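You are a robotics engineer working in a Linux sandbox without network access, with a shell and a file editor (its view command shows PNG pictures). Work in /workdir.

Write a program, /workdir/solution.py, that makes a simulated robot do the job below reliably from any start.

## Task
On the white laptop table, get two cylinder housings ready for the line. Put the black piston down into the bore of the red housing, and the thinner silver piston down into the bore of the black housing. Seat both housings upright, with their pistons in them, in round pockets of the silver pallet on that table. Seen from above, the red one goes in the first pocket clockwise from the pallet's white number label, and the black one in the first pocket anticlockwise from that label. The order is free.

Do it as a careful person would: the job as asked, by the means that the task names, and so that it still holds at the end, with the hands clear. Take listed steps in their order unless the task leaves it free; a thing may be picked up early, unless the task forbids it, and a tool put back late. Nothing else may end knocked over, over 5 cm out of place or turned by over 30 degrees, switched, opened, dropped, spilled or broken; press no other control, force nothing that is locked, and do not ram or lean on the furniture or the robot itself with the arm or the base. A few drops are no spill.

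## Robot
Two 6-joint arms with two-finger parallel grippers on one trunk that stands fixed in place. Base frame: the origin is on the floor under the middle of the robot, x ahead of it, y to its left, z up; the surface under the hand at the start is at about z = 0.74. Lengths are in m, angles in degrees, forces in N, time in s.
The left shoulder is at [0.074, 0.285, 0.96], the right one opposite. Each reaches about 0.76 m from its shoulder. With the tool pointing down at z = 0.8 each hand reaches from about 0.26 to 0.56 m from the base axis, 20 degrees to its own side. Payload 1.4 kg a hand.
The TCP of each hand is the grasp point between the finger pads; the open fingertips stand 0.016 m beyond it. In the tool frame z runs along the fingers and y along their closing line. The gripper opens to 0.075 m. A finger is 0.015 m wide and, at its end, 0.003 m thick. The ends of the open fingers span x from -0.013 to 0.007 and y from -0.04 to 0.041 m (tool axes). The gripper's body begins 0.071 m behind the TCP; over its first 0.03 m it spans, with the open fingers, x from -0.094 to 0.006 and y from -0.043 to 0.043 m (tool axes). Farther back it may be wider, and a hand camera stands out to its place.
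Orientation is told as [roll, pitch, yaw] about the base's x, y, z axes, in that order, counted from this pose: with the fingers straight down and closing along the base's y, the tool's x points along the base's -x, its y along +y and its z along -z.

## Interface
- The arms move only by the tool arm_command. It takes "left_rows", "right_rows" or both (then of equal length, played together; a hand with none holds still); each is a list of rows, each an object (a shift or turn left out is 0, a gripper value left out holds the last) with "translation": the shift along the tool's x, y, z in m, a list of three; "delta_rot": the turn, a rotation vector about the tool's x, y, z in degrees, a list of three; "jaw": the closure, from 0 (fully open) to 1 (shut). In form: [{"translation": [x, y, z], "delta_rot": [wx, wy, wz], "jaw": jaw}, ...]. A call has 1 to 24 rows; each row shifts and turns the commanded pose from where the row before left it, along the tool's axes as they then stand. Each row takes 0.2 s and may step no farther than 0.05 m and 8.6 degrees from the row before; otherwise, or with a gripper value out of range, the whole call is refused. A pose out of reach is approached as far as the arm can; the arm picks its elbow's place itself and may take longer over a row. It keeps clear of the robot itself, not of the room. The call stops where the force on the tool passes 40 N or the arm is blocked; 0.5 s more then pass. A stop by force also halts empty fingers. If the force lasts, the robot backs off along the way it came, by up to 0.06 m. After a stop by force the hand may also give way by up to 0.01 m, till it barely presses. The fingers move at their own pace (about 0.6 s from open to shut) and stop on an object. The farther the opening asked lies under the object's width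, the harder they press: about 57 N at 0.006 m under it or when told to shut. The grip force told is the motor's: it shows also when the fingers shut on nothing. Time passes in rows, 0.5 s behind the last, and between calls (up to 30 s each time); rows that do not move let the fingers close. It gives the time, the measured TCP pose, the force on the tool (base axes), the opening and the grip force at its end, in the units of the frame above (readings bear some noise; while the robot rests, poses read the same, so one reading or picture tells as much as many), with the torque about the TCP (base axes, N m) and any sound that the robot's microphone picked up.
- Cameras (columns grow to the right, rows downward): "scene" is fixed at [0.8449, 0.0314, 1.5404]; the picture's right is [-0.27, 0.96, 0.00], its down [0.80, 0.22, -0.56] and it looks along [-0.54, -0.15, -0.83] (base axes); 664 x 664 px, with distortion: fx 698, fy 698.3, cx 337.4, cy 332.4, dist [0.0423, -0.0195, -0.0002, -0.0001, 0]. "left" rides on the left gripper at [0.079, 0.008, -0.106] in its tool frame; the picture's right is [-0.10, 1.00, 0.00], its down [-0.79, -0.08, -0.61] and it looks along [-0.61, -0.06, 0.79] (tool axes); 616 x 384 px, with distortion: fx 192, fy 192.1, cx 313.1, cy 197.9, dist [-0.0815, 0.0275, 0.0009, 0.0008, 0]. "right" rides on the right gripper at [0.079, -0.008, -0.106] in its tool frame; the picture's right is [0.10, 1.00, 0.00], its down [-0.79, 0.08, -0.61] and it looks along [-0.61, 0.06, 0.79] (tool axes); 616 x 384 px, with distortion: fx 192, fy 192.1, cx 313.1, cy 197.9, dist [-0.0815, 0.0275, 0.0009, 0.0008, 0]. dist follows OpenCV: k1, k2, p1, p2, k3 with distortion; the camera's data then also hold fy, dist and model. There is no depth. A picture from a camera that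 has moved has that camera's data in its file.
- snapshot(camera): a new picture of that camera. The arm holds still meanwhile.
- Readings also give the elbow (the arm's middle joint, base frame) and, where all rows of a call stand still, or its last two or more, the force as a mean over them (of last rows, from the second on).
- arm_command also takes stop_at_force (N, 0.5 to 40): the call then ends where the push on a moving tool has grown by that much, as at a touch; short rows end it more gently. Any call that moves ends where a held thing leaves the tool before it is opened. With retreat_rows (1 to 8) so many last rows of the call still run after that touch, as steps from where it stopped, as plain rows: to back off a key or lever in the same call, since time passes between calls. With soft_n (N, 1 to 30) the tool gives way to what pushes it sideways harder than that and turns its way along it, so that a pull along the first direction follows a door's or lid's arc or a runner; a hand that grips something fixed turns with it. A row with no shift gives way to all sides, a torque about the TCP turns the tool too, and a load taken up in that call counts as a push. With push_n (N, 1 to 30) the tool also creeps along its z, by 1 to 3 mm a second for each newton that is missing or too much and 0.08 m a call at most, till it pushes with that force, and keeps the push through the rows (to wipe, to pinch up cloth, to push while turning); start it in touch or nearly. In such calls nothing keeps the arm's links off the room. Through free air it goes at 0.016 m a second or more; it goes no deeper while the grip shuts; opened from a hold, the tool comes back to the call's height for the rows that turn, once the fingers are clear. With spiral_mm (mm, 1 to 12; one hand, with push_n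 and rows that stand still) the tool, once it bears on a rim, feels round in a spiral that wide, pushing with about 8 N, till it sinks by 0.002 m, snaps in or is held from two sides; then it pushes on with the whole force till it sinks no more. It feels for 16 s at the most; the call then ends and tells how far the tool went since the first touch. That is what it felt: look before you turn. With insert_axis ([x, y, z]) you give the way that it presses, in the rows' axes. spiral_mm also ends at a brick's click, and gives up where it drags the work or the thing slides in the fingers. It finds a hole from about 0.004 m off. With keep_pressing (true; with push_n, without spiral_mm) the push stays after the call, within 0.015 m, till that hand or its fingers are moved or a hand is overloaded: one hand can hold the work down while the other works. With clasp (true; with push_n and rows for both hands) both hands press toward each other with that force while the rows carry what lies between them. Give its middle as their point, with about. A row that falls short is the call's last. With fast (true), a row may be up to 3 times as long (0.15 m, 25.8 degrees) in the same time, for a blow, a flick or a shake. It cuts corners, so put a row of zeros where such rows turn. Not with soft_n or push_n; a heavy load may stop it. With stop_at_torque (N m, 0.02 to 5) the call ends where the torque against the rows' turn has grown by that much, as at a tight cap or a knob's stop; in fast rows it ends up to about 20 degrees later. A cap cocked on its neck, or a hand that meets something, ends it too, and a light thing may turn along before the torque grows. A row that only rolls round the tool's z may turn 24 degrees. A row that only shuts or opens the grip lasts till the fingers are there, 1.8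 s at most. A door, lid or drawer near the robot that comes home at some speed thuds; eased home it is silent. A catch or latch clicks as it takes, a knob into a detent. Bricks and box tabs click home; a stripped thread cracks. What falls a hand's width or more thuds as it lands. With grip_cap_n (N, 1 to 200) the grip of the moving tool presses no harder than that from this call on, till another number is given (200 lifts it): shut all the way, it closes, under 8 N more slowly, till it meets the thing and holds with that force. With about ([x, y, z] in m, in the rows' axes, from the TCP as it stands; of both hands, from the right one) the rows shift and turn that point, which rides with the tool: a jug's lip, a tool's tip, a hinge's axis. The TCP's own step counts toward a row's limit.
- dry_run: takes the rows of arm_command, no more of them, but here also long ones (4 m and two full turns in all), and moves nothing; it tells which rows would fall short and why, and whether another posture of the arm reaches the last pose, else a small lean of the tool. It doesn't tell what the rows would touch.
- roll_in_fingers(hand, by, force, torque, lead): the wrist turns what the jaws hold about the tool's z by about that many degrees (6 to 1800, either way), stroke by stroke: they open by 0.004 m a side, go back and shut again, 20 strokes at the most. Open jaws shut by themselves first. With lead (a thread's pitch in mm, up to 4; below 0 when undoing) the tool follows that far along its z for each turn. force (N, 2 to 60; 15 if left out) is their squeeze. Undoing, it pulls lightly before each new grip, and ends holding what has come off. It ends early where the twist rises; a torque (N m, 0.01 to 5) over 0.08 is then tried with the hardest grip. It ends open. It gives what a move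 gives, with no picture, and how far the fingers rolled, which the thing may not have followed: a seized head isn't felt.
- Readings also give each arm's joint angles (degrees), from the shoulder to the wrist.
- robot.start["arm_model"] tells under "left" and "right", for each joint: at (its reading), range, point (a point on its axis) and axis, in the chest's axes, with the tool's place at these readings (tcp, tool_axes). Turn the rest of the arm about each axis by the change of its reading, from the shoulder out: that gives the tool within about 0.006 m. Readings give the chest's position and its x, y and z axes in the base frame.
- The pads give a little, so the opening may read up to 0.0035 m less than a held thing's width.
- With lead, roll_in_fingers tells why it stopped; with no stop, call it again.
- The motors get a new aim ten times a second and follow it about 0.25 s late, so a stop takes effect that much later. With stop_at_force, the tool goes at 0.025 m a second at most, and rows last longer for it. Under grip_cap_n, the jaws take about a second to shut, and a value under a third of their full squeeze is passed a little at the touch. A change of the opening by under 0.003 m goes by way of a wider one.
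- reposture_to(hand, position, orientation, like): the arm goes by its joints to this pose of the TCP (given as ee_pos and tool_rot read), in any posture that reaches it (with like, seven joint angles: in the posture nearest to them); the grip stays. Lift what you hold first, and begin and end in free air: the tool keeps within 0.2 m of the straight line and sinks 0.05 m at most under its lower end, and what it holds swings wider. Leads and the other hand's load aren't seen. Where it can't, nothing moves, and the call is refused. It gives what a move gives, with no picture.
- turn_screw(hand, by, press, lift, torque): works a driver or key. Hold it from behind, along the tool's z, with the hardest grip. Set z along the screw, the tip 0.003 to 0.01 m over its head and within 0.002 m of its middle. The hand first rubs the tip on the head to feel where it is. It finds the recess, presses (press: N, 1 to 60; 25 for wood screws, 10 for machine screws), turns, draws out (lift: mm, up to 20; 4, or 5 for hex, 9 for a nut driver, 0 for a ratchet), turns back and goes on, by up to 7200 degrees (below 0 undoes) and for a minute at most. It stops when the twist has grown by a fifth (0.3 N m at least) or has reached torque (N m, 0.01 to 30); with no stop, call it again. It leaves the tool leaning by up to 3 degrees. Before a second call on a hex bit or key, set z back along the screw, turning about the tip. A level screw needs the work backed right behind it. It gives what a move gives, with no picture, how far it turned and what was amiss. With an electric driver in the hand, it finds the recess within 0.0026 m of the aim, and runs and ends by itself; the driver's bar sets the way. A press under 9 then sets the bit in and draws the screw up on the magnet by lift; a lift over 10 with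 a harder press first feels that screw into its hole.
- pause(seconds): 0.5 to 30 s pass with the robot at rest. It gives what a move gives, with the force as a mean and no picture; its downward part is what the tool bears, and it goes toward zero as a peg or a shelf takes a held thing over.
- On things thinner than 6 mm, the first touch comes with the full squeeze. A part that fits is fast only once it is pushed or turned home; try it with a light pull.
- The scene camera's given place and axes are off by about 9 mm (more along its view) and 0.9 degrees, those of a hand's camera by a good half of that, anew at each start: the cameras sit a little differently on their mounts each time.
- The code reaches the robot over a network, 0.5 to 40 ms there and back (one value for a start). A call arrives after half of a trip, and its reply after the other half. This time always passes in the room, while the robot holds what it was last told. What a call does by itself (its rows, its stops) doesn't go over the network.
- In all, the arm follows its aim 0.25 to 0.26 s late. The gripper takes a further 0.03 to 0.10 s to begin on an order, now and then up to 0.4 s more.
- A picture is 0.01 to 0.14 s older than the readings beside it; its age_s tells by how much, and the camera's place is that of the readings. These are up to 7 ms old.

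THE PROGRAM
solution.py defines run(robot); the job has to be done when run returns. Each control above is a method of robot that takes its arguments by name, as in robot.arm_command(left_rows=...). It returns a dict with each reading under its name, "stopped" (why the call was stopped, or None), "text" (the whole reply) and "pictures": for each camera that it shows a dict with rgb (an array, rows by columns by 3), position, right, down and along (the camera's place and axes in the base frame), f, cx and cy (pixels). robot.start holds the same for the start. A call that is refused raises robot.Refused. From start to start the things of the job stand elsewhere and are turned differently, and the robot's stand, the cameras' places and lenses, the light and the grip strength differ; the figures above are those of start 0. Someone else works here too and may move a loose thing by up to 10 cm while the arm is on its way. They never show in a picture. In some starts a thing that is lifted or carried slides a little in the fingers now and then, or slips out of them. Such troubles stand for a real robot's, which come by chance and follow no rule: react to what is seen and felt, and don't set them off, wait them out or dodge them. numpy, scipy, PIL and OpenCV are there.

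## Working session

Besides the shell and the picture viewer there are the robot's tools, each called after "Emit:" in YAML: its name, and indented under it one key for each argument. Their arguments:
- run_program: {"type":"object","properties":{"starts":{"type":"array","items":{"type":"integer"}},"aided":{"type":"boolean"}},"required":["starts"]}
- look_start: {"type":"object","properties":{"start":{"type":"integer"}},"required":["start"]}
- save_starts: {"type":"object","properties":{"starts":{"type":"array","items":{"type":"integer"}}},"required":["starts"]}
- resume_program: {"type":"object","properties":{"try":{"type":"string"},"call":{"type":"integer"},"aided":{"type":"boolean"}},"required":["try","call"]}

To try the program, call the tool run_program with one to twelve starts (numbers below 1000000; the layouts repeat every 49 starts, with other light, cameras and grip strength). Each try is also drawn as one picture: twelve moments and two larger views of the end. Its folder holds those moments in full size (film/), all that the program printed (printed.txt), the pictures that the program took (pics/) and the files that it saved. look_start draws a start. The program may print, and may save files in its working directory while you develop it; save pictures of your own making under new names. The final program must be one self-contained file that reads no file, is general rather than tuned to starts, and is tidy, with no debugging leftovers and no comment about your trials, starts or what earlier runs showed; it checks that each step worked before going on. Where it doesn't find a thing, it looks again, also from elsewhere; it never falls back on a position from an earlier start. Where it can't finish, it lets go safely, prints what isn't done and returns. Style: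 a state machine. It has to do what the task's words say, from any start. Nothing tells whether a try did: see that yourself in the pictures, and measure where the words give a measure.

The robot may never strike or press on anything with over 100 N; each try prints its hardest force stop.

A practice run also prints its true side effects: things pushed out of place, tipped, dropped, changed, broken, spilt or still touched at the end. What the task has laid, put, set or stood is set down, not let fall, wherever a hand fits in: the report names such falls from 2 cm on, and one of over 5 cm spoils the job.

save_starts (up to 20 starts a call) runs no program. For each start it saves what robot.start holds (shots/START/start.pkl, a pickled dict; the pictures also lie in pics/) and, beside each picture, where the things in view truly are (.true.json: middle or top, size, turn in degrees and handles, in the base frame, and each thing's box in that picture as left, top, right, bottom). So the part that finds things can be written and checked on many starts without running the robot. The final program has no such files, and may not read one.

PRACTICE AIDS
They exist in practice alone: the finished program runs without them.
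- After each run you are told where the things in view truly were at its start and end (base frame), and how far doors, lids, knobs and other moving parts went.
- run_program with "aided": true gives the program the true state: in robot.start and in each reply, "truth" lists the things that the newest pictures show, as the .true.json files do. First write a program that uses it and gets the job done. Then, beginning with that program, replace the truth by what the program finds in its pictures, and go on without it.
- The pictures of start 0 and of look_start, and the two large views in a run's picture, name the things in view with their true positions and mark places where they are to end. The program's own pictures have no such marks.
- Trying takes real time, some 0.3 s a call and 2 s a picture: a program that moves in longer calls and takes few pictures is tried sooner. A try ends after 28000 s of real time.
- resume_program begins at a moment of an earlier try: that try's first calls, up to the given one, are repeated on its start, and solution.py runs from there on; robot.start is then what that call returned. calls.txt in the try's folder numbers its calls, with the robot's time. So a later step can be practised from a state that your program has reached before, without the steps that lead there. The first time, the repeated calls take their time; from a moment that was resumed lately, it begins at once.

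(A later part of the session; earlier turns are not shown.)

View /tmp/a.png

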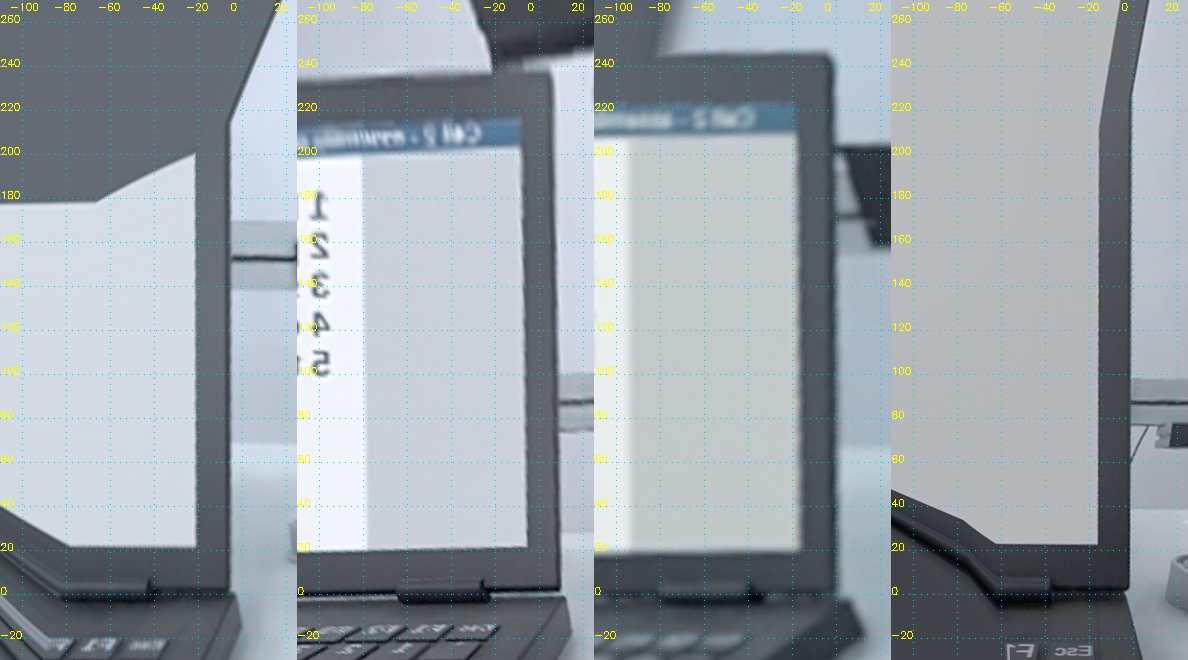

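```bash
cd /workdir/dev; wc -l src/*.py; cat src/00_head.py src/10_kinematics.py src/20_edges.py src/30_shapes.py
```

```text
  104 src/00_head.py
   77 src/10_kinematics.py
  170 src/20_edges.py
  218 src/30_shapes.py
  172 src/40_arm.py
  149 src/50_find.py
  101 src/55_world.py
  271 src/60_plan.py
  118 src/65_watch.py
  406 src/70_job.py
 1786 total
"""Put two pistons into their cylinder housings and seat the housings in the pallet.

Lengths are in metres and angles in radians. Poses are 4 x 4 matrices in the base frame.
"""
import copy
import functools
import itertools
from collections import Counter, defaultdict
from dataclasses import dataclass, replace

import cv2
import numpy as np
from scipy import sparse
from scipy.linalg import block_diag
from scipy.sparse.csgraph import dijkstra

DEG = np.pi / 180
MM = 0.001
X, Y, Z = np.eye(3)
TABLE_Z = 0.74


# ---------------------------------------------------------------- geometry

def turn(vector):
    """Rotation matrix of a rotation vector."""
    return cv2.Rodrigues(np.array(vector, float))[0]


def turn_of(rotation):
    """Rotation vector of a rotation matrix."""
    return cv2.Rodrigues(np.ascontiguousarray(rotation))[0].ravel()


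def frame(origin=(0, 0, 0), rotation=np.eye(3)):
    """A pose, or an array of them."""
    pose = np.zeros(np.broadcast_shapes(np.shape(origin)[:-1], np.shape(rotation)[:-2]) + (4, 4))
    pose[..., :3, :3], pose[..., :3, 3], pose[..., 3, 3] = rotation, origin, 1
    return pose


def inverse(pose):
    return frame(-pose[:3, 3] @ pose[:3, :3], pose[:3, :3].T)


def carry(pose, points):
    """Points given in the frame `pose`, in the frame that `pose` is given in."""
    return np.asarray(points) @ pose[:3, :3].T + pose[:3, 3]


def shifted(pose, shift):
    return frame(pose[..., :3, 3] + shift, pose[..., :3, :3])


def twisted(pose, twist):
    """The pose shifted by twist[:3] and turned about its own origin by twist[3:]."""
    return frame(pose[:3, 3] + twist[:3], turn(twist[3:]) @ pose[:3, :3])


def twist_between(start, end):
    return np.r_[end[:3, 3] - start[:3, 3], turn_of(end[:3, :3] @ start[:3, :3].T)]


def length(vectors):
    return np.linalg.norm(vectors, axis=-1)


def unit(vectors):
    return vectors / np.maximum(length(vectors), 1e-12)[..., None]


def heading(angle):
    return np.stack([np.cos(angle), np.sin(angle), 0 * angle], -1)


def angle_between(a, b):
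    return np.arccos(np.clip(np.sum(unit(a) * unit(b), -1), -1, 1))


def bearing(vector):
    return np.arctan2(vector[..., 1], vector[..., 0])


def levelled(pose, z):
    """The level pose at height z that has this pose's place and heading."""
    return frame([*pose[:2, 3], z], turn(bearing(pose[:2, 0]) * Z))


def upright_to(axis):
    """The shortest rotation that takes z to an axis."""
    return turn(heading(bearing(axis) + 90 * DEG) * angle_between(Z, axis))


def tilt_of(pose):
    return angle_between(pose[:3, 2], Z)


def grid(*axes):
    return np.stack(np.meshgrid(*axes, indexing="ij"), -1).reshape(-1, len(axes))


def span(half, step):
    count = int(round(half / step))
    return np.arange(-count, count + 1) * step
# ---------------------------------------------------------------- kinematics
# Joints are counted as on the right arm: swing, shoulder, elbow, wrist pitch, wrist yaw, roll.

SHOULDER_OUT, SHOULDER_Z = 0.02, 0.96
UPPER_ARM = 0.264
FOREARM = np.array([0.245, 0.0, 0.06])
WRIST_LINK = 0.074
TCP_FROM_WRIST = np.array([0.044, 0.0, 0.1663])
TOOL_AT_HOME = turn(90 * DEG * Y)
TOOL_DOWN = np.diag([-1.0, 1.0, -1.0])
JOINT_LOW = np.array([-140, -85, 28, -86, -80, -116]) * DEG
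JOINT_HIGH = np.array([140, 115, 170, 86, 80, 116]) * DEG
# The last stretch before each limit, and the cost of using it up. A straight elbow is weak along the arm.
JOINT_ZONE = np.array([15, 15, 32, 18, 15, 15]) * DEG
JOINT_COST = np.array([3, 3, 6, 3, 3, 2])


def turns(axis, angles):
    """Rotation matrices about a coordinate axis, for any array of angles."""
    skew = np.cross(np.eye(3), axis)
    angles = np.asarray(angles)[..., None, None]
    return np.eye(3) + np.sin(angles) * skew + (1 - np.cos(angles)) * (skew @ skew)


def link_frames(base, joints):
    """(origin, axes) of the six joints and of the tool; joints may be an array of postures."""
    swing, shoulder, elbow, pitch, yaw, roll = np.moveaxis(joints, -1, 0)
    steps = [(np.zeros(3), Z, swing), (SHOULDER_OUT * X, Y, shoulder), (UPPER_ARM * Z, Y, elbow - 90 * DEG),
             (FOREARM, Y, pitch), (WRIST_LINK * X, -Z, yaw), (np.zeros(3), X, roll)]
    origin, axes, links = base, np.eye(3), []
    for offset, axis, angle in steps:
        origin = origin + axes @ offset
        axes = axes @ turns(axis, angle)
        links.append((origin, axes))
    axes = axes @ TOOL_AT_HOME
    return links + [(origin + axes @ TCP_FROM_WRIST, axes)]


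def tool_pose(base, joints):
    return frame(*link_frames(base, joints)[-1])


def jacobian(base, joints, point):
    """Shift and turn of a point that rides with the tool, per unit turn of each joint."""
    links = link_frames(base, joints)
    axes = [rotation @ axis for (_, rotation), axis in zip(links, (Z, Y, Y, Y, -Z, X))]
    return np.array([np.r_[np.cross(axis, point - origin), axis] for (origin, _), axis in zip(links, axes)]).T


def solve_joints(base, poses, stretch=False):
    """Elbow-up joint angles for a tool pose or an array of them; where the arm is too short, nan or stretched out."""
    rotation = poses[..., :3, :3]
    wrist = poses[..., :3, 3] - rotation @ TCP_FROM_WRIST - base
    swing = np.arctan2(wrist[..., 1], wrist[..., 0])
    rest = turns(Z, -swing) @ rotation @ TOOL_AT_HOME.T
    slope = np.arctan2(-rest[..., 2, 0], rest[..., 0, 0])
    yaw = -np.arcsin(np.clip(rest[..., 1, 0], -1, 1))
    roll = np.arctan2(-rest[..., 1, 2], rest[..., 1, 1])
    out = length(wrist[..., :2]) - SHOULDER_OUT - WRIST_LINK * np.cos(slope)
    up = wrist[..., 2] + WRIST_LINK * np.sin(slope)
    forearm = length(FOREARM)
    cosine = (out ** 2 + up ** 2 - UPPER_ARM ** 2 - forearm ** 2) / (2 * UPPER_ARM * forearm)
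    bend = np.arccos(np.clip(cosine, -1, 1) if stretch else np.where(np.abs(cosine) <= 1, cosine, np.nan))
    shoulder = np.arctan2(out, up) - np.arctan2(forearm * np.sin(bend), UPPER_ARM + forearm * np.cos(bend))
    elbow = bend + np.arctan2(FOREARM[2], FOREARM[0])
    return np.stack([swing, shoulder, elbow, slope - shoulder - elbow + 90 * DEG, yaw, roll], -1)


def joint_strain(joints):
    """Cost of a posture for coming near the joints' limits; infinite where it is out of reach."""
    room = np.nan_to_num(np.minimum(joints - JOINT_LOW, JOINT_HIGH - joints), nan=-1.0)
    return np.where(room.min(-1) > 0, (1 - room / JOINT_ZONE).clip(0) ** 2 @ JOINT_COST, np.inf)


def tool_axes(azimuth, lean, roll):
    """Tool pointing down, rolled about its fingers, then leant so that they point toward `azimuth`."""
    return turns(Z, azimuth) @ turns(Y, -np.asarray(lean)) @ TOOL_DOWN @ turns(Z, roll)
# ---------------------------------------------------------------- pictures and outline fitting
# An outline is an array of edge samples: point, tangent, outward normal and the sign of the
# step in brightness along that normal (0 where either may show).

GREY = np.array([0.3, 0.5, 0.2], np.float32)
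GAMMA = 2.2
BLEED_SPREAD = 0.15             # pixels by which cameras differ in how far they shift edges to the bright side
CHANCE = 0.2                    # share of an outline that finds some edge wherever it is put


def camera_pose(picture):
    axes = np.array([picture["right"], picture["down"], picture["along"]]).T
    left, _, right = np.linalg.svd(axes)
    return frame(picture["position"], left @ right)


class View:
    """A picture with its lens and the camera's pose; `hidden` marks what the fingers cover."""

    def __init__(self, picture, pose):
        self.rgb = picture["rgb"].astype(np.float32)
        self.light = (self.rgb / 255) ** GAMMA
        self.pose = pose
        self.focal = np.array([picture["f"], picture["fy"]])
        self.middle = np.array([picture["cx"], picture["cy"]])
        self.lens = np.array(picture["dist"], float)
        self.size = np.array(self.rgb.shape[1::-1])
        self.hidden = np.zeros(self.rgb.shape[:2], np.uint8)
        self.smoothed = functools.cache(lambda channel: cv2.GaussianBlur(self.rgb @ np.float32(channel), (0, 0), 0.8))

    @property
    def eye(self):
        return self.pose[:3, 3]

    def project(self, points):
        local = (points - self.eye) @ self.pose[:3, :3]
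        x, y = (local[..., i] / np.maximum(local[..., 2], 1e-4) for i in (0, 1))
        k1, k2, p1, p2, k3 = self.lens
        r2 = np.minimum(x * x + y * y, 1.2 * np.sum((self.middle / self.focal) ** 2))
        gain = 1 + r2 * (k1 + r2 * (k2 + r2 * k3)) + 2 * (p1 * y + p2 * x).clip(-0.01, 0.01)
        return np.stack([x * gain + p2 * r2, y * gain + p1 * r2], -1) * self.focal + self.middle

    def on_level(self, pixels, z):
        """Where the rays through these pixels meet the level plane at height z."""
        flat = (np.reshape(pixels, (-1, 1, 2)) - self.middle) / self.focal
        flat = cv2.undistortPoints(flat, np.eye(3), self.lens)[:, 0]
        rays = np.c_[flat, np.ones(len(flat))] @ self.pose[:3, :3].T
        return self.eye + rays * ((z - self.eye[2]) / np.minimum(rays[:, 2:], -1e-3))

    def shows(self, pixels, border=3):
        inside = np.all((pixels >= border) & (pixels < self.size - border), -1)
        columns, rows = np.moveaxis(np.clip(pixels, 0, self.size - 1).astype(int), -1, 0)
        return inside & (self.hidden[rows, columns] == 0)

    def hide(self, corners):
        """Mark what a convex body with these corners covers."""
        pixels = np.round(self.project(corners).clip(-2000, 2000)).astype(np.int32)
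        self.hidden = cv2.fillConvexPoly(self.hidden.copy(), cv2.convexHull(pixels), 1)

    def without(self, parts):
        """A copy of the view in which these parts, given with their poses, are hidden too."""
        view = copy.copy(self)
        for part, pose in parts:
            part.hide(view, pose)
        return view

    def scale(self, point):
        """Pixels per metre at a point."""
        return self.focal[0] / length(point - self.eye)


def sample(image, pixels, method=cv2.INTER_LINEAR):
    rows = np.atleast_2d(np.clip(pixels, -1e4, 1e4)).astype(np.float32)
    values = cv2.remap(image, rows.reshape(len(rows), -1, 2), None, method, borderMode=cv2.BORDER_REPLICATE)
    return values.reshape(pixels.shape[:-1] + image.shape[2:])


def ring(radius, z, count, sign, centre=(0, 0)):
    out = heading((np.arange(count) + 0.5) * 2 * np.pi / count)
    return np.c_[radius * out + [*centre, z], np.cross(Z, out), out, np.full(count, sign)]


def line(start, end, count, out, sign):
    start, end = np.array(start, float), np.array(end, float)
    points = start + np.outer((np.arange(count) + 0.5) / count, end - start)
    return np.c_[points, np.tile([*unit(end - start), *out, sign], (count, 1))]


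def polygon(corners, spacing, sign):
    """Level polygon through corners given anticlockwise."""
    corners = np.c_[corners, np.zeros(len(corners))]
    return np.vstack([line(a, b, max(2, int(length(b - a) / spacing)), np.cross(unit(b - a), Z), sign)
                      for a, b in zip(corners, np.roll(corners, -1, 0))])


def in_picture(view, edges, pose):
    """Edge samples as points in the room, as pixels, and as unit normals in the picture."""
    points = carry(pose, edges[:, :3])
    pixels = view.project(points)
    along, out = (view.project(points + 1e-4 * edges[:, i:i + 3] @ pose[:3, :3].T) - pixels for i in (3, 6))
    normals = unit(along)[:, ::-1] * [1, -1]
    return points, pixels, normals * np.sign(np.sum(normals * out, 1))[:, None]


def nearest_steps(light, pixels, normals, signs, reach):
    """Offset along each normal to the most telling step in brightness, and that step's signed height.

    The lens blurs light, not pixel values, so a step's middle is sought in linear light.
    """
    offsets = np.arange(-reach - 1.5, reach + 1.6, 0.5)
    rays = pixels[:, None] + offsets[:, None] * normals[:, None]
    sideways = (normals[:, ::-1] * [0.7, -0.7])[:, None]
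    profile = sum(sample(light, rays + k * sideways, cv2.INTER_CUBIC) for k in (-1, 0, 1)) / 3
    shown = 255 * profile.clip(0) ** (1 / GAMMA)
    slope, height = profile[:, 2:] - profile[:, :-2], shown[:, 3:-1] - shown[:, 1:-3]
    slope = np.where(signs[:, None] == 0, np.abs(slope), slope * signs[:, None])
    before, peak, after, offsets = slope[:, :-2], slope[:, 1:-1], slope[:, 2:], offsets[2:-2]
    merit = np.abs(height) * ((peak >= before) & (peak >= after) & (peak > 0)) * np.exp(-0.5 * (offsets / reach) ** 2)
    best = (np.arange(len(pixels)), merit.argmax(1))
    bend = np.minimum((before - 2 * peak + after)[best], -1e-9)
    found = merit[best] > 0
    return found * (offsets[best[1]] + 0.25 * (before - after)[best] / bend), found * height[best]


@dataclass
class Fit:
    pose: np.ndarray
    covariance: np.ndarray      # of a twist of the pose
    support: float              # share of the visible samples that lie on an edge
    seen: float                 # share of the samples that are visible
    evidence: float             # samples on an edge, beyond what chance would give


def fit_outline(view, shape, guess, spread, axes=np.eye(3), reach=4.0):
    """Pose at which a shape's outline lies on the picture's edges.

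    `spread` says how far the pose may be from the guess, along and about `axes`.
    """
    light = view.light @ shape.channel
    basis = block_diag(axes, axes, 1)
    prior = basis @ np.diag(np.r_[spread, BLEED_SPREAD] ** -2.0) @ basis.T
    pose = guess
    for reach in (reach, reach, 0.5 * reach + 0.75, 1.5, 1.5, 1.5):
        edges = shape.outline(carry(inverse(pose), view.eye))
        points, pixels, normals = in_picture(view, edges, pose)
        offsets, steps = nearest_steps(light, pixels, normals, edges[:, 9], reach)
        visible = view.shows(pixels)
        trust = visible * steps ** 2 / (steps ** 2 + shape.faint ** 2)
        moves = np.array([axis + 0 * points for axis in np.eye(3)] + [np.cross(axis, points - pose[:3, 3]) for axis in np.eye(3)])
        slopes = np.c_[np.sum((view.project(points + 1e-5 * moves) - pixels) * normals, -1).T / 1e-5, np.sign(steps)]
        change, pull = np.zeros(7), prior @ np.r_[twist_between(pose, guess), shape.bleed]
        for tolerance in np.array([1, 0.5, 0.25, 0.25, 0.25]) * reach:
            weights = trust / (1 + ((offsets - slopes @ change) / tolerance) ** 2)
            information = slopes.T @ (slopes * weights[:, None]) / 0.5 ** 2 + prior
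            change = np.linalg.solve(information, slopes.T @ (weights * offsets) / 0.5 ** 2 + pull)
        pose = twisted(pose, change[:6])
    found, count = weights.sum(), visible.sum()
    return Fit(pose, np.linalg.inv(information)[:6, :6], found / max(count, 1), visible.mean(), found - CHANCE * count)


def best_shift(view, shape, guess, shifts):
    """The guess moved by that one of the shifts at which its outline meets the most edges."""
    image = view.smoothed(tuple(shape.channel))
    edges = shape.outline(carry(inverse(guess), view.eye))
    points, _, normals = in_picture(view, edges, guess)
    pixels = view.project(points + shifts[:, None])
    steps = sample(image, pixels + normals) - sample(image, pixels - normals)
    steps = np.where(edges[:, 9] == 0, 0.5 * np.abs(steps), steps * edges[:, 9])
    scores = np.sum((np.tanh(steps / (3 * shape.faint)) - CHANCE) * view.shows(pixels), 1)
    return shifted(guess, shifts[scores.argmax()]), scores.max()
# ---------------------------------------------------------------- the things and their outlines

class Shape:
    """Something with an outline, and how its edges show."""
    channel = GREY              # the mix of colours in which they show best
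    faint = 6.0                 # a step in brightness that is only half believed
    bleed = 0.0                 # pixels by which they seem to lie toward their bright side


@dataclass(frozen=True)
class Turned(Shape):
    """A turned part: cylinders (radius, foot, top) stacked on its z axis, and rings on its top face."""
    colour: str
    kind: str
    cylinders: tuple
    rings: tuple                # (radius, sign)
    foot_sign: int = 1          # of the edges under its cylinders

    def __str__(self):
        return f"{self.colour} {self.kind}"

    @property
    def shiny(self):
        return self.colour == "silver"

    @property
    def channel(self):
        return Y.astype(np.float32) if self.colour == "red" else GREY

    @property
    def faint(self):
        return 3.0 if self.shiny else 6.0

    @property
    def bleed(self):
        return 0.35 if self.colour == "red" else 0.0

    @property
    def sunk(self):
        """A housing as it shows when a pocket may hide its foot."""
        (radius, _, top), *others = self.cylinders
        return self if others else replace(self, cylinders=((radius, Pallet.pocket_depth + MM, top),))

    @property
    def aloft(self):
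        """The part as it shows in the hand, where a shiny one has no shadow at its foot."""
        return replace(self, foot_sign=0) if self.shiny else self

    @property
    def radius(self):
        return self.cylinders[0][0]

    @property
    def height(self):
        return self.cylinders[-1][2]

    @property
    def lying_tilt(self):
        (radius, _, disc_top), (top_radius, _, top) = self.cylinders[0], self.cylinders[-1]
        return 90 * DEG + np.arctan2(radius - top_radius, top - disc_top)

    def middle(self, pose):
        return carry(pose, 0.5 * self.height * Z)

    def lowest(self, pose):
        """Height of its lowest point."""
        rise = pose[2, 2]
        spread = np.sqrt(max(1 - rise ** 2, 0))
        return pose[2, 3] + min(z * rise - radius * spread for radius, *ends in self.cylinders for z in ends)

    def resting(self, place, axis, floor):
        """Its pose with the middle over a place, the axis as given and the lowest point on a floor."""
        pose = frame(np.array([*place[:2], 0]) - 0.5 * self.height * axis, upright_to(axis))
        return shifted(pose, (floor - self.lowest(pose)) * Z)

    def resting_axes(self):
        """The ways it can come to rest: upright, on its side, or leaning on something."""
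        tilts = [(0, 1), (self.lying_tilt, 16), (22 * DEG, 8)]
        return [np.sin(tilt) * heading(2 * np.pi * k / count) + np.cos(tilt) * Z
                for tilt, count in tilts for k in range(count)]

    def outline(self, eye):
        edges, distance = [], max(length(eye[:2]), 1e-6)
        for radius, foot, top in self.cylinders:
            for z, beyond in ((foot, eye[2] < foot), (top, eye[2] > top)):
                circle = ring(radius, z, int(12 + 1500 * radius), self.foot_sign if z == foot else 1)
                crease = beyond & (circle[:, 6:8] @ eye[:2] > radius)
                if self.shiny and z == top:
                    circle[:, 9] = np.where(crease, -1, 0)
                elif z == foot > 0 and not self.shiny:
                    continue
                edges.append(circle if self.shiny else circle[~crease])
            if distance > radius and top - foot > 5 * MM:
                for side in (-1, 1):
                    out = heading(np.arctan2(eye[1], eye[0]) + side * np.arccos(radius / distance))
                    count = int(600 * (top - foot) * distance / length(eye)) + 1
                    edges.append(line(radius * out + foot * Z, radius * out + top * Z, count, out, int(not self.shiny)))
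        edges += [ring(radius, self.height, int(8 + 1500 * radius), sign) for radius, sign in self.rings]
        edges = np.vstack(edges)
        return edges[~self.covers(edges[:, :3], eye)]

    def covers(self, points, eye):
        """Whether the part stands between each point and the eye."""
        rays, covered = eye - points, np.zeros(len(points), bool)
        rise = np.where(np.abs(rays[:, 2]) < 1e-9, 1e-9, rays[:, 2])
        closest = -np.sum(points[:, :2] * rays[:, :2], 1) / np.maximum(length(rays[:, :2]) ** 2, 1e-12)
        for radius, foot, top in self.cylinders:
            ends = np.sort((np.array([[foot + 1e-5], [top - 1e-5]]) - points[:, 2]) / rise, 0).clip(0, 1)
            nearest = points + np.clip(closest, *ends)[:, None] * rays
            covered |= (ends[1] > ends[0]) & (length(nearest[:, :2]) < radius - 0.05 * MM)
        return covered

    def hide(self, view, pose):
        """Mark in a view what the part covers."""
        for radius, *ends in self.cylinders:
            view.hide(carry(pose, np.vstack([ring(radius + MM, z, 16, 0)[:, :3] for z in ends])))


HOUSING_BODY = ((19.9 * MM, 0, 25 * MM),)
BORE_FLOOR = 3 * MM
ROD = (4 * MM, 3 * MM, 24 * MM)
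RED_HOUSING = Turned("red", "housing", HOUSING_BODY, ((10.4 * MM, 1), (12.7 * MM, -1)))
BLACK_HOUSING = Turned("black", "housing", HOUSING_BODY, ((8.5 * MM, 1), (11.7 * MM, -1)))
SILVER_HOUSING = Turned("silver", "housing", HOUSING_BODY, ((10.4 * MM, 1), (12.7 * MM, -1)))
BLACK_PISTON = Turned("black", "piston", ((10 * MM, 0, 3 * MM), ROD), ())
SILVER_PISTON = Turned("silver", "piston", ((8 * MM, 0, 3 * MM), ROD), ((2.2 * MM, 1),))
PARTS = (RED_HOUSING, BLACK_HOUSING, SILVER_HOUSING, BLACK_PISTON, SILVER_PISTON)


@dataclass
class RodEnd(Shape):
    """What shows of a piston that is down in its bore."""
    piston: Turned
    channel, faint = np.float32([0.7, 0.2, 0.1]), 4.0

    def outline(self, eye):
        radius, _, top = ROD
        sign = -1 if self.piston.shiny else 1
        end = ring(radius, top, 20, sign)
        sides = [heading(bearing(eye) + side * 90 * DEG) for side in (-1, 1)]
        return np.vstack([end[end[:, 6:9] @ eye < 0]]
                         + [line(radius * out + top * Z, radius * out + (top - 6 * MM) * Z, 3, out, sign) for out in sides])


class Cell(Shape):
    """The fixed furniture, in a frame on the table under the end of the laptop's hinge.

    x runs along the hinge away from the laptop, y toward the front of the keyboard.
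    """
    faint = 5.0
    table = np.array([[-570, -404], [410, -370], [385, 435], [-595, 401]]) * MM
    paper = np.array([[111, -298], [407, -288], [400, -77], [104, -87]]) * MM
    laptop = np.array([[-370, -12], [0, -12], [0, 250], [-370, 250]]) * MM
    laptop_height, table_thickness = 24 * MM, 28 * MM
    lead = np.array([[35, 162], [100, 167], [190, 182], [250, 187], [310, 181], [370, 159], [430, 118]]) * MM
    work_middle = np.array([180, 130, 0]) * MM

    @classmethod
    def outline(cls, eye):
        laptop = polygon(cls.laptop, 5 * MM, 1)
        laptop = laptop[laptop[:, 1] > cls.laptop[0, 1] + MM]
        laptop[:, 2] = cls.laptop_height * (np.sum((eye - laptop[:, :3]) * laptop[:, 6:9], 1) < 0)
        table = polygon(cls.table, 8 * MM, -1)
        table = table[table[:, 0] > -0.1]
        underside = table[np.sum((eye - table[:, :3]) * table[:, 6:9], 1) > 0.1]
        underside[:, 2], underside[:, 9] = -cls.table_thickness, 0
        return np.vstack([laptop, table, underside, polygon(cls.paper, 5 * MM, -1)])


class Pallet(Shape):
    """The pallet's top face; its x axis points at the number label."""
    top_z = 0.781
    half_size = np.array([62, 88.5]) * MM
    pocket = np.array([34, 55.5]) * MM
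    pocket_depth = 4 * MM
    edges = np.vstack(
        [ring(20.6 * MM, 0.25 * MM, 48, 1, (sx * 34 * MM, sy * 55.5 * MM)) for sx in (-1, 1) for sy in (-1, 1)]
        + [ring(4.1 * MM, 0, 12, 1, (sx * 11 * MM, sy * 72.5 * MM)) for sx in (-1, 1) for sy in (-1, 1)]
        + [ring(2.6 * MM, 0, 12, 1),
           polygon(np.array([[41, -23.2], [56.6, -23.2], [56.6, 27.2], [41, 27.2]]) * MM, 2 * MM, -1),
           polygon(np.array([[57.2, -71.3], [57.2, 71.3], [46.2, 82.3], [-46.2, 82.3], [-57.2, 71.3],
                             [-57.2, -71.3], [-46.2, -82.3], [46.2, -82.3]]) * MM, 4 * MM, 0)])

    @classmethod
    def outline(cls, eye):
        return cls.edges


@dataclass
class Fingers(Shape):
    """The two fingers at a given opening, in the tool frame."""
    width: float
    faint = 8.0
    # One finger, with y counted outward from its pad: three corners of its back, three of its pad.
    corners = np.array([[6.8, 2.95, 15.4], [6.9, 7.65, -11.8], [7.2, 18.1, -37.3],
                        [-2.6, 0, 17.1], [-16.8, 0, 1.6], [-32.6, 0, -22.6]]) * MM

    def placed(self, points, side):
        return (points + 0.5 * self.width * Y) * [1, side, 1]

    def outline(self, eye):
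        edges = []
        for side in (-1, 1):
            corners = self.placed(self.corners, side)
            for first, count, out in ((0, 12, 1), (1, 10, 1), (3, 5, -1), (4, 8, -1)):
                start, step = corners[first], corners[first + 1] - corners[first]
                edges.append(line(start + 0.12 * step, start + 0.85 * step, count, side * out * Y, 1))
            tip = corners[0] - side * 1.4 * MM * Y
            edges.append(line(tip - 0.3 * MM * Y, tip + 0.3 * MM * Y, 3, Z, 1))
        return np.vstack(edges)

    def hide(self, view, tool):
        """Mark in a hand camera's view what the fingers cover."""
        root = np.array([[7, 32, -66], [7, 0, -66], [-75, 0, -66], [7, 0, -12]]) * MM
        tip = np.r_[self.corners[[0, 1, 3, 4]], [[6.7 * MM, 0, 15.3 * MM], root[3]]]
        for side, block in itertools.product((-1, 1), (tip, np.r_[self.corners[[1, 2, 4, 5]], root])):
            view.hide(carry(tool, self.placed(block, side)))
        view.hidden = cv2.dilate(view.hidden, np.ones((4, 4), np.uint8))
```

```bash
cd /workdir/dev; cat src/40_arm.py src/50_find.py
```

```text
# ---------------------------------------------------------------- one arm

FULL_OPEN = 0.075
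GRIP_FORCE = 30
ROW_SHIFT, ROW_TURN, ROWS_A_CALL = 0.04, 8 * DEG, 24
STICTION = np.array([0.22, 0.7, 0.6, 0.4, 0.3, 0.25]) * DEG     # how far a joint trails its aim
SWING, WRIST_YAW, ROLL = 0, 4, 5


class Interrupted(Exception):
    """A move ended early: the arm met something, fell short or lost what it held."""


class Arm:
    """Moves one arm and keeps an estimate of how its true pose differs from the readings.

    `offsets` holds what is to be added to the six joint readings and to the x and y of the shoulder.
    """

    def __init__(self, robot, side):
        self.robot, self.side = robot, side
        self.shoulder = np.array([*robot.start["arm_model"][side]["point"][0][:2], SHOULDER_Z])
        self.take(robot.start)
        self.aim, self.droop = self.read.copy(), np.zeros(6)
        self.mount = inverse(tool_pose(self.shoulder, self.read)) @ camera_pose(robot.start["pictures"][side])
        self.offsets = np.zeros(8)
        self.doubt = np.diag([3 * DEG] * 6 + [0.015] * 2) ** 2
        self.last_seen_at = self.read
        self.calibrated = False

    def take(self, reply):
        roll, pitch, yaw = np.radians(reply[self.side + "_tool_rot"])
        rotation = turn(yaw * Z) @ turn(pitch * Y) @ turn(roll * X) @ TOOL_DOWN
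        self.read = solve_joints(self.shoulder, frame(reply[self.side + "_ee_pos"], rotation), stretch=True)
        self.width = reply[self.side + "_width"]

    @property
    def base(self):
        return self.shoulder + [*self.offsets[6:], 0]

    @property
    def joints(self):
        return self.read + self.offsets[:6]

    @property
    def tool(self):
        return tool_pose(self.base, self.joints)

    def posture(self, tool):
        """Joint angles for a pose of the tool, or for the nearest that the stretched arm reaches."""
        joints = solve_joints(self.base, tool, stretch=True)
        return np.clip(joints - self.offsets[:6], JOINT_LOW, JOINT_HIGH) + self.offsets[:6]

    def play(self, rows, **options):
        try:
            reply = self.robot.arm_command(**{self.side + "_rows": rows}, **options)
        except self.robot.Refused as refusal:
            raise Interrupted(str(refusal)) from refusal
        self.take(reply)
        if reply["stopped"] or "out of reach" in reply["text"]:
            self.aim = self.read + self.droop
            raise Interrupted(reply["stopped"] or "out of reach")

    def command(self, aims):
        """Play joint aims, one a row."""
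        for first in range(0, len(aims), ROWS_A_CALL):
            batch = aims[first:first + ROWS_A_CALL]
            poses = [tool_pose(self.shoulder, aim) for aim in [self.aim, *batch]]
            steps = [inverse(before) @ after for before, after in zip(poses, poses[1:])]
            self.play([{"translation": step[:3, 3].tolist(), "delta_rot": (turn_of(step[:3, :3]) / DEG).tolist()} for step in steps])
            self.aim = batch[-1]

    def rows_to(self, start, end, pace):
        """Joint aims on the straight line between two postures, in steps that a row may take."""
        for count in itertools.count(1):
            aims = np.linspace(start, end, count + 1)
            origins, axes = link_frames(self.shoulder, aims)[-1]
            cosines = (np.sum(axes[1:] * axes[:-1], (1, 2)) - 1) / 2
            if length(np.diff(origins, axis=0)).max() <= pace * ROW_SHIFT and cosines.min() >= np.cos(pace * ROW_TURN):
                return list(aims[1:])

    def travel(self, postures, pace, frozen=(), in_air=True):
        """Go through true postures, aiming past each by what the joints' friction holds back.

        In free air, what is missing at the end tells how far the joints droop there.
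        """
        aims, start = [self.aim], self.joints
        for before, posture in zip([start, *postures], postures):
            aim = posture - self.offsets[:6] + self.droop + STICTION * np.tanh((posture - before) / (0.15 * DEG))
            aim[list(frozen)] = (self.read + self.droop)[list(frozen)]
            aims += self.rows_to(aims[-1], aim, pace)
        self.command(aims[1:])
        if in_air:
            moved = np.abs(postures[-1] - start) > 0.5 * DEG
            self.droop = (self.droop + 0.6 * moved * (postures[-1] - self.joints)).clip(-3 * DEG, 3 * DEG)

    def move(self, tool, pace=0.3, in_air=True):
        """Take the tool to a pose nearby on a straight line."""
        start = self.tool
        twist = twist_between(start, tool)
        shares = np.linspace(0, 1, int(length(twist[:3]) / 0.015) + 2)[1:]
        self.travel([self.posture(twisted(start, share * twist)) for share in shares], pace, in_air=in_air)

    def home_in(self, tool, tolerance):
        """Move to a pose nearby, and once or twice again if the tool comes to rest off it."""
        for _ in range(3):
            if length(tool[:3, 3] - self.tool[:3, 3]) > tolerance:
                self.move(tool, 0.25)

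    def rise(self, height):
        self.move(shifted(self.tool, height * Z), in_air=False)

    def nudge(self, point, goal, direction):
        """Bring a point of the tool frame level with a goal along one direction, by shaking a single joint."""
        at_rest = self.read + self.droop
        for _ in range(4):
            place = carry(self.tool, point)
            error = (goal - place) @ direction
            if abs(error) < 0.4 * MM:
                break
            joint = WRIST_YAW if abs(error) < 4 * MM else SWING
            step = error / (jacobian(self.base, self.joints, place)[:3, joint] @ direction)
            at_rest[joint] = self.read[joint] + self.droop[joint] + step
            swings = np.sign(step) * STICTION[joint] * np.array([3, -2.6, 2.3, -1.9, 1.6, -1.2, 0])
            self.command(list(at_rest + np.outer(swings, np.eye(6)[joint])))

    def set_opening(self, opening):
        """Ease the joints' strain, so that nothing jerks, then move the fingers and wait for them."""
        self.command(self.rows_to(self.aim, self.read + self.droop, 0.5))
        row = {"jaw": float(np.clip(1 - opening / FULL_OPEN, 0, 1))}
        for _ in range(5):
            before = self.width
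            self.play([row], grip_cap_n=GRIP_FORCE)
            if abs(self.width - opening) < 1.5 * MM or abs(self.width - before) < 0.4 * MM:
                break

    def look(self):
        picture = self.robot.snapshot(camera=self.side)["pictures"][self.side]
        moved = length((self.read - self.last_seen_at) * [1, 1, 1, 1, 1, 0.5])
        self.doubt[:6, :6] += np.eye(6) * ((0.05 * DEG) ** 2 + (0.02 * moved) ** 2)
        self.last_seen_at = self.read
        view = View(picture, self.tool @ self.mount)
        Fingers(self.width).hide(view, self.tool)
        return view

    def correct(self, view, fit, truth, known, noise):
        """Improve the offsets by a fit whose true pose is known in some components of its twist.

        The view is moved with the arm, and the fit's pose is returned as it then stands.
        """
        seen = inverse(view.pose) @ fit.pose
        slopes = np.c_[jacobian(self.base, self.joints, fit.pose[:3, 3]), np.eye(6, 2)][known]
        spread = slopes @ self.doubt @ slopes.T + (fit.covariance + np.diag(noise) ** 2)[np.ix_(known, known)]
        gain = self.doubt @ slopes.T @ np.linalg.inv(spread)
        self.offsets = self.offsets + gain @ twist_between(fit.pose, truth)[known]
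        self.doubt = self.doubt - gain @ slopes @ self.doubt
        view.pose = self.tool @ self.mount
        return view.pose @ seen

    def find_mount(self, view):
        """Place the camera on the hand from where it sees the open fingers; whether they were clear."""
        fingers, bare = Fingers(self.width), copy.copy(view)
        bare.pose, bare.hidden = self.mount, 0 * view.hidden
        shifts = grid(span(0.016, MM), span(0.016, MM), span(0.012, 3 * MM)) @ self.mount[:3, :3].T
        guess, _ = best_shift(bare, fingers, frame(), shifts)
        fit = fit_outline(bare, fingers, guess, [0.01] * 3 + [0.3 * DEG] * 3, reach=3)
        if fit.support < 0.55:
            return False
        self.mount = inverse(fit.pose) @ self.mount
        view.pose, view.hidden = self.tool @ self.mount, bare.hidden
        fingers.hide(view, self.tool)
        return True
# ---------------------------------------------------------------- finding things

def level_picture(view, image, centre, half, step, z):
    """The picture as it would look from straight above for things at height z, and what of it shows."""
    offsets = span(half, step)
    places = np.stack(np.broadcast_arrays(centre[0] + offsets, centre[1] + offsets[:, None], z), -1)
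    pixels = view.project(places)
    return sample(image, pixels), view.shows(pixels, 1), places


def match_pattern(level, places, pattern, yaw_step):
    """The level pose at which a square pattern, turned about its middle, best matches a level picture."""
    middle, matches = len(pattern) // 2, []
    for yaw in np.arange(0, 360, yaw_step):
        turning = cv2.getRotationMatrix2D((middle, middle), -float(yaw), 1)
        scores = cv2.matchTemplate(level, cv2.warpAffine(pattern, turning, pattern.shape[:2]), cv2.TM_CCORR)
        _, score, _, (column, row) = cv2.minMaxLoc(scores)
        matches.append((score, yaw, row + middle, column + middle))
    _, yaw, row, column = max(matches)
    return frame(places[row, column], turn(yaw * DEG * Z))


def fine_detail(image):
    return np.clip(image - cv2.medianBlur(cv2.medianBlur(image, 5), 5), -0.12, 0.12)


def pallet_pattern(step):
    x, y = np.meshgrid(*[span(0.09, step / 3)] * 2)
    pocket = np.hypot(np.abs(x) - Pallet.pocket[0], np.abs(y) - Pallet.pocket[1]) - 21 * MM
    shade = -0.35 * np.exp(np.minimum(pocket, 0) / (3 * MM)) * (pocket < 0)
    shade -= 0.4 * (np.hypot(np.abs(x) - 11 * MM, np.abs(y) - 72.5 * MM) < 4 * MM) + 0.8 * (np.hypot(x, y) < 3 * MM)
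    across, along = np.abs(x - 48.7 * MM), np.abs(y - 2 * MM)
    shade += 0.35 * ((across < 7.7 * MM) & (along < 25 * MM)) - 0.8 * ((across < 3 * MM) & (along < 21 * MM))
    shade = cv2.blur(shade.astype(np.float32), (3, 3))[::3, ::3]
    return cv2.GaussianBlur(fine_detail(np.ascontiguousarray(shade)), (0, 0), 0.7)


def search_pallet(view, centre, half, z=Pallet.top_z):
    """Fit of the pallet's pockets, screws and label where they match best within `half` of a place."""
    step = 2 * MM
    grey = cv2.GaussianBlur(view.rgb @ GREY, (0, 0), 0.6)
    level, shown, places = level_picture(view, grey, centre, half + 0.09, step, z)
    guess = match_pattern(fine_detail(np.log(level + 15)) * shown, places, pallet_pattern(step), 4)
    pose = fit_outline(view, Pallet, guess, [0.02] * 3 + [0.1] * 3, reach=6).pose
    pose = max((pose, pose @ frame(rotation=turn(np.pi * Z))), key=lambda pose: lettering(view, pose))
    return fit_outline(view, Pallet, pose, [0.01] * 3 + [0.05] * 3, reach=2.5)


def lettering(view, pose):
    """How much the brightness changes along the line on which this pose of the pallet has its label."""
    pixels = view.project(carry(pose, grid(48.7 * MM + span(2 * MM, MM), 2 * MM + span(20 * MM, MM), [0])))
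    grey = sample(view.rgb @ GREY, pixels)[view.shows(pixels)]
    return np.std(np.log(grey + 15)) if len(grey) > 20 else 0.1


def search_cell(view):
    """Fit of the laptop, the paper and the table's edges, starting from the green lead and the dark laptop."""
    step, half = 5 * MM, 0.4
    level, shown, places = level_picture(view, np.log(view.rgb + 10), 0.35 * X, 0.45 + half, step, TABLE_Z + 8 * MM)
    green = cv2.GaussianBlur((level @ np.float32([-0.5, 1, -0.5]) - 0.15).clip(0, 0.3), (0, 0), 1)
    detail = np.tanh(3 * (level @ GREY - cv2.GaussianBlur(level @ GREY, (0, 0), 4)))
    middle = int(round(half / step))
    lead, laptop = np.zeros((2, 2 * middle + 1, 2 * middle + 1), np.float32)
    drawn = [np.round((points - Cell.work_middle[:2]) / step + middle).astype(np.int32) for points in (Cell.lead, Cell.laptop)]
    cv2.polylines(lead, drawn[:1], False, 30.0, 2)
    cv2.fillConvexPoly(laptop, drawn[1], -1.0)
    pattern = np.dstack([lead, laptop - cv2.GaussianBlur(laptop, (0, 0), 4)])
    guess = match_pattern(np.dstack([green, detail]) * shown[..., None], places, pattern, 2)
    guesses = [levelled(guess @ frame(-Cell.work_middle @ turn(-yaw * Z), turn(yaw * Z)), TABLE_Z) for yaw in span(3 * DEG, DEG)]
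    shifts = grid(span(0.024, 2 * MM), span(0.024, 2 * MM), span(0.012, 0.012))
    starts = [best_shift(view, Cell, guess, shifts)[0] for guess in guesses]
    fits = [fit_outline(view, Cell, start, [0.008] * 3 + [0.7 * DEG] * 3, reach=reach) for start in starts for reach in (3, 7)]
    return max(fits, key=lambda fit: fit.support)


def striking_places(view, part, centre, half, floor):
    """Places where something of the part's colour and size stands out from its surroundings, best first."""
    step, around = 2 * MM, part.radius + 16 * MM
    image = cv2.GaussianBlur(view.rgb, (0, 0), 0.6)
    level, shown, places = level_picture(view, image, centre, half + around, step, floor + 10 * MM)
    background = cv2.medianBlur(level.astype(np.uint8), 2 * int(around / step) + 5)
    change = np.log((level + 15) / (background + np.float32(15))) * shown[..., None]
    red, green, dark = change[..., 0] - change[..., 1], change[..., 1] - change[..., 2], -change.max(-1)
    if part.shiny:
        other = np.uint8((red > 0.2) | (green > 0.15) | (dark > 1.0) | ~shown)
        other = cv2.dilate(cv2.morphologyEx(other, cv2.MORPH_OPEN, np.ones((2, 2), np.uint8)), np.ones((5, 5), np.uint8))
        signal = 5 * np.abs(change @ GREY).clip(0, 0.2) * (1 - other)
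    else:
        signal = (red if part.colour == "red" else dark).clip(0, 1)
    score = cv2.GaussianBlur(signal, (0, 0), 0.5 * part.radius / step)
    peaks = (score == cv2.dilate(score, np.ones((9, 9), np.uint8))) & (score > 0.1) & shown
    return places[peaks][np.argsort(-score[peaks])]


def colour_at(view, part, pose):
    """Name of the colour that shows inside the part's outline at this pose."""
    edges = part.outline(carry(inverse(pose), view.eye))
    _, pixels, normals = in_picture(view, edges, pose)
    visible = view.shows(pixels)
    if not visible.any():
        return None
    inside = np.median(sample(view.rgb, pixels - 1.5 * normals)[visible], 0) + 5
    outside = np.percentile(sample(view.rgb, pixels + 3 * normals)[visible] @ GREY, 85) + 5
    if inside[0] > 1.5 * inside[1]:
        return "red"
    if inside[1] > 1.25 * max(inside[0], inside[2]):
        return "green"
    return "black" if inside @ GREY < 0.42 * outside else "silver"


def fit_part(view, part, guesses, half, tilt=2 * DEG, rise=4 * MM):
    """The best fit of a part within `half` of any of these poses, or None if it isn't to be seen there."""
    starts = []
    for guess in guesses:
        steps = span(half, max(half / 16, 1 / view.scale(guess[:3, 3])))
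        starts.append(best_shift(view, part, guess, grid(steps, steps, [0])))
    starts.sort(key=lambda start: -start[1])
    fits = [fit_outline(view, part, pose, [5 * MM, 5 * MM, rise, tilt, tilt, tilt], reach=2.5) for pose, _ in starts[:8]]
    return max((fit for fit in fits if believable(view, part, fit)), key=lambda fit: fit.evidence, default=None)


def believable(view, part, fit):
    return fit.seen > 0.5 and fit.support > (0.3 if part.shiny else 0.4) and colour_at(view, part, fit.pose) == part.colour


def fit_resting(view, part, places, half, floor):
    """The part near any of these places: upright if that fits well, else lying or leaning near the first few."""
    axes = part.resting_axes()
    upright = fit_part(view, part, [part.resting(place, axes[0], floor) for place in places], half)
    places = ([part.middle(upright.pose)] if upright else []) + list(places[:3])
    other = fit_part(view, part, [part.resting(place, axis, floor) for place in places for axis in axes[1:]], min(half, 12 * MM), 8 * DEG)
    return upright if upright and (other is None or upright.evidence > 0.8 * other.evidence) else other


def right_way_up(view, part, pose):
    """The pose of a housing or the same turned end for end, whichever has the bore at the end that shows one."""
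    ends = (pose, pose @ frame(part.height * Z, turn(np.pi * X)))
    facing, averted = sorted(ends, key=lambda end: angle_between(end[:3, 2], view.eye - part.middle(end)))
    pixels = view.project(carry(facing, np.vstack([ring(size * MM, part.height, 2 * size, 0)[:, :3] for size in range(2, 17, 2)])))
    if view.shows(pixels).mean() < 0.7 or angle_between(facing[:3, 2], view.eye - carry(facing, part.height * Z)) > 68 * DEG:
        return pose
    relief = np.std(np.log(sample(view.smoothed(tuple(part.channel)), pixels)[view.shows(pixels)] + 10))
    return facing if relief > 0.13 else averted


def search_part(view, part, centre, half, floor, possible):
    """The best fit of a part on a floor within `half` of a place, among places that `possible` allows."""
    places = filter(possible, striking_places(view, part, centre, half, floor))
    return fit_resting(view, part, list(itertools.islice(places, 40)), 16 * MM, floor)
```

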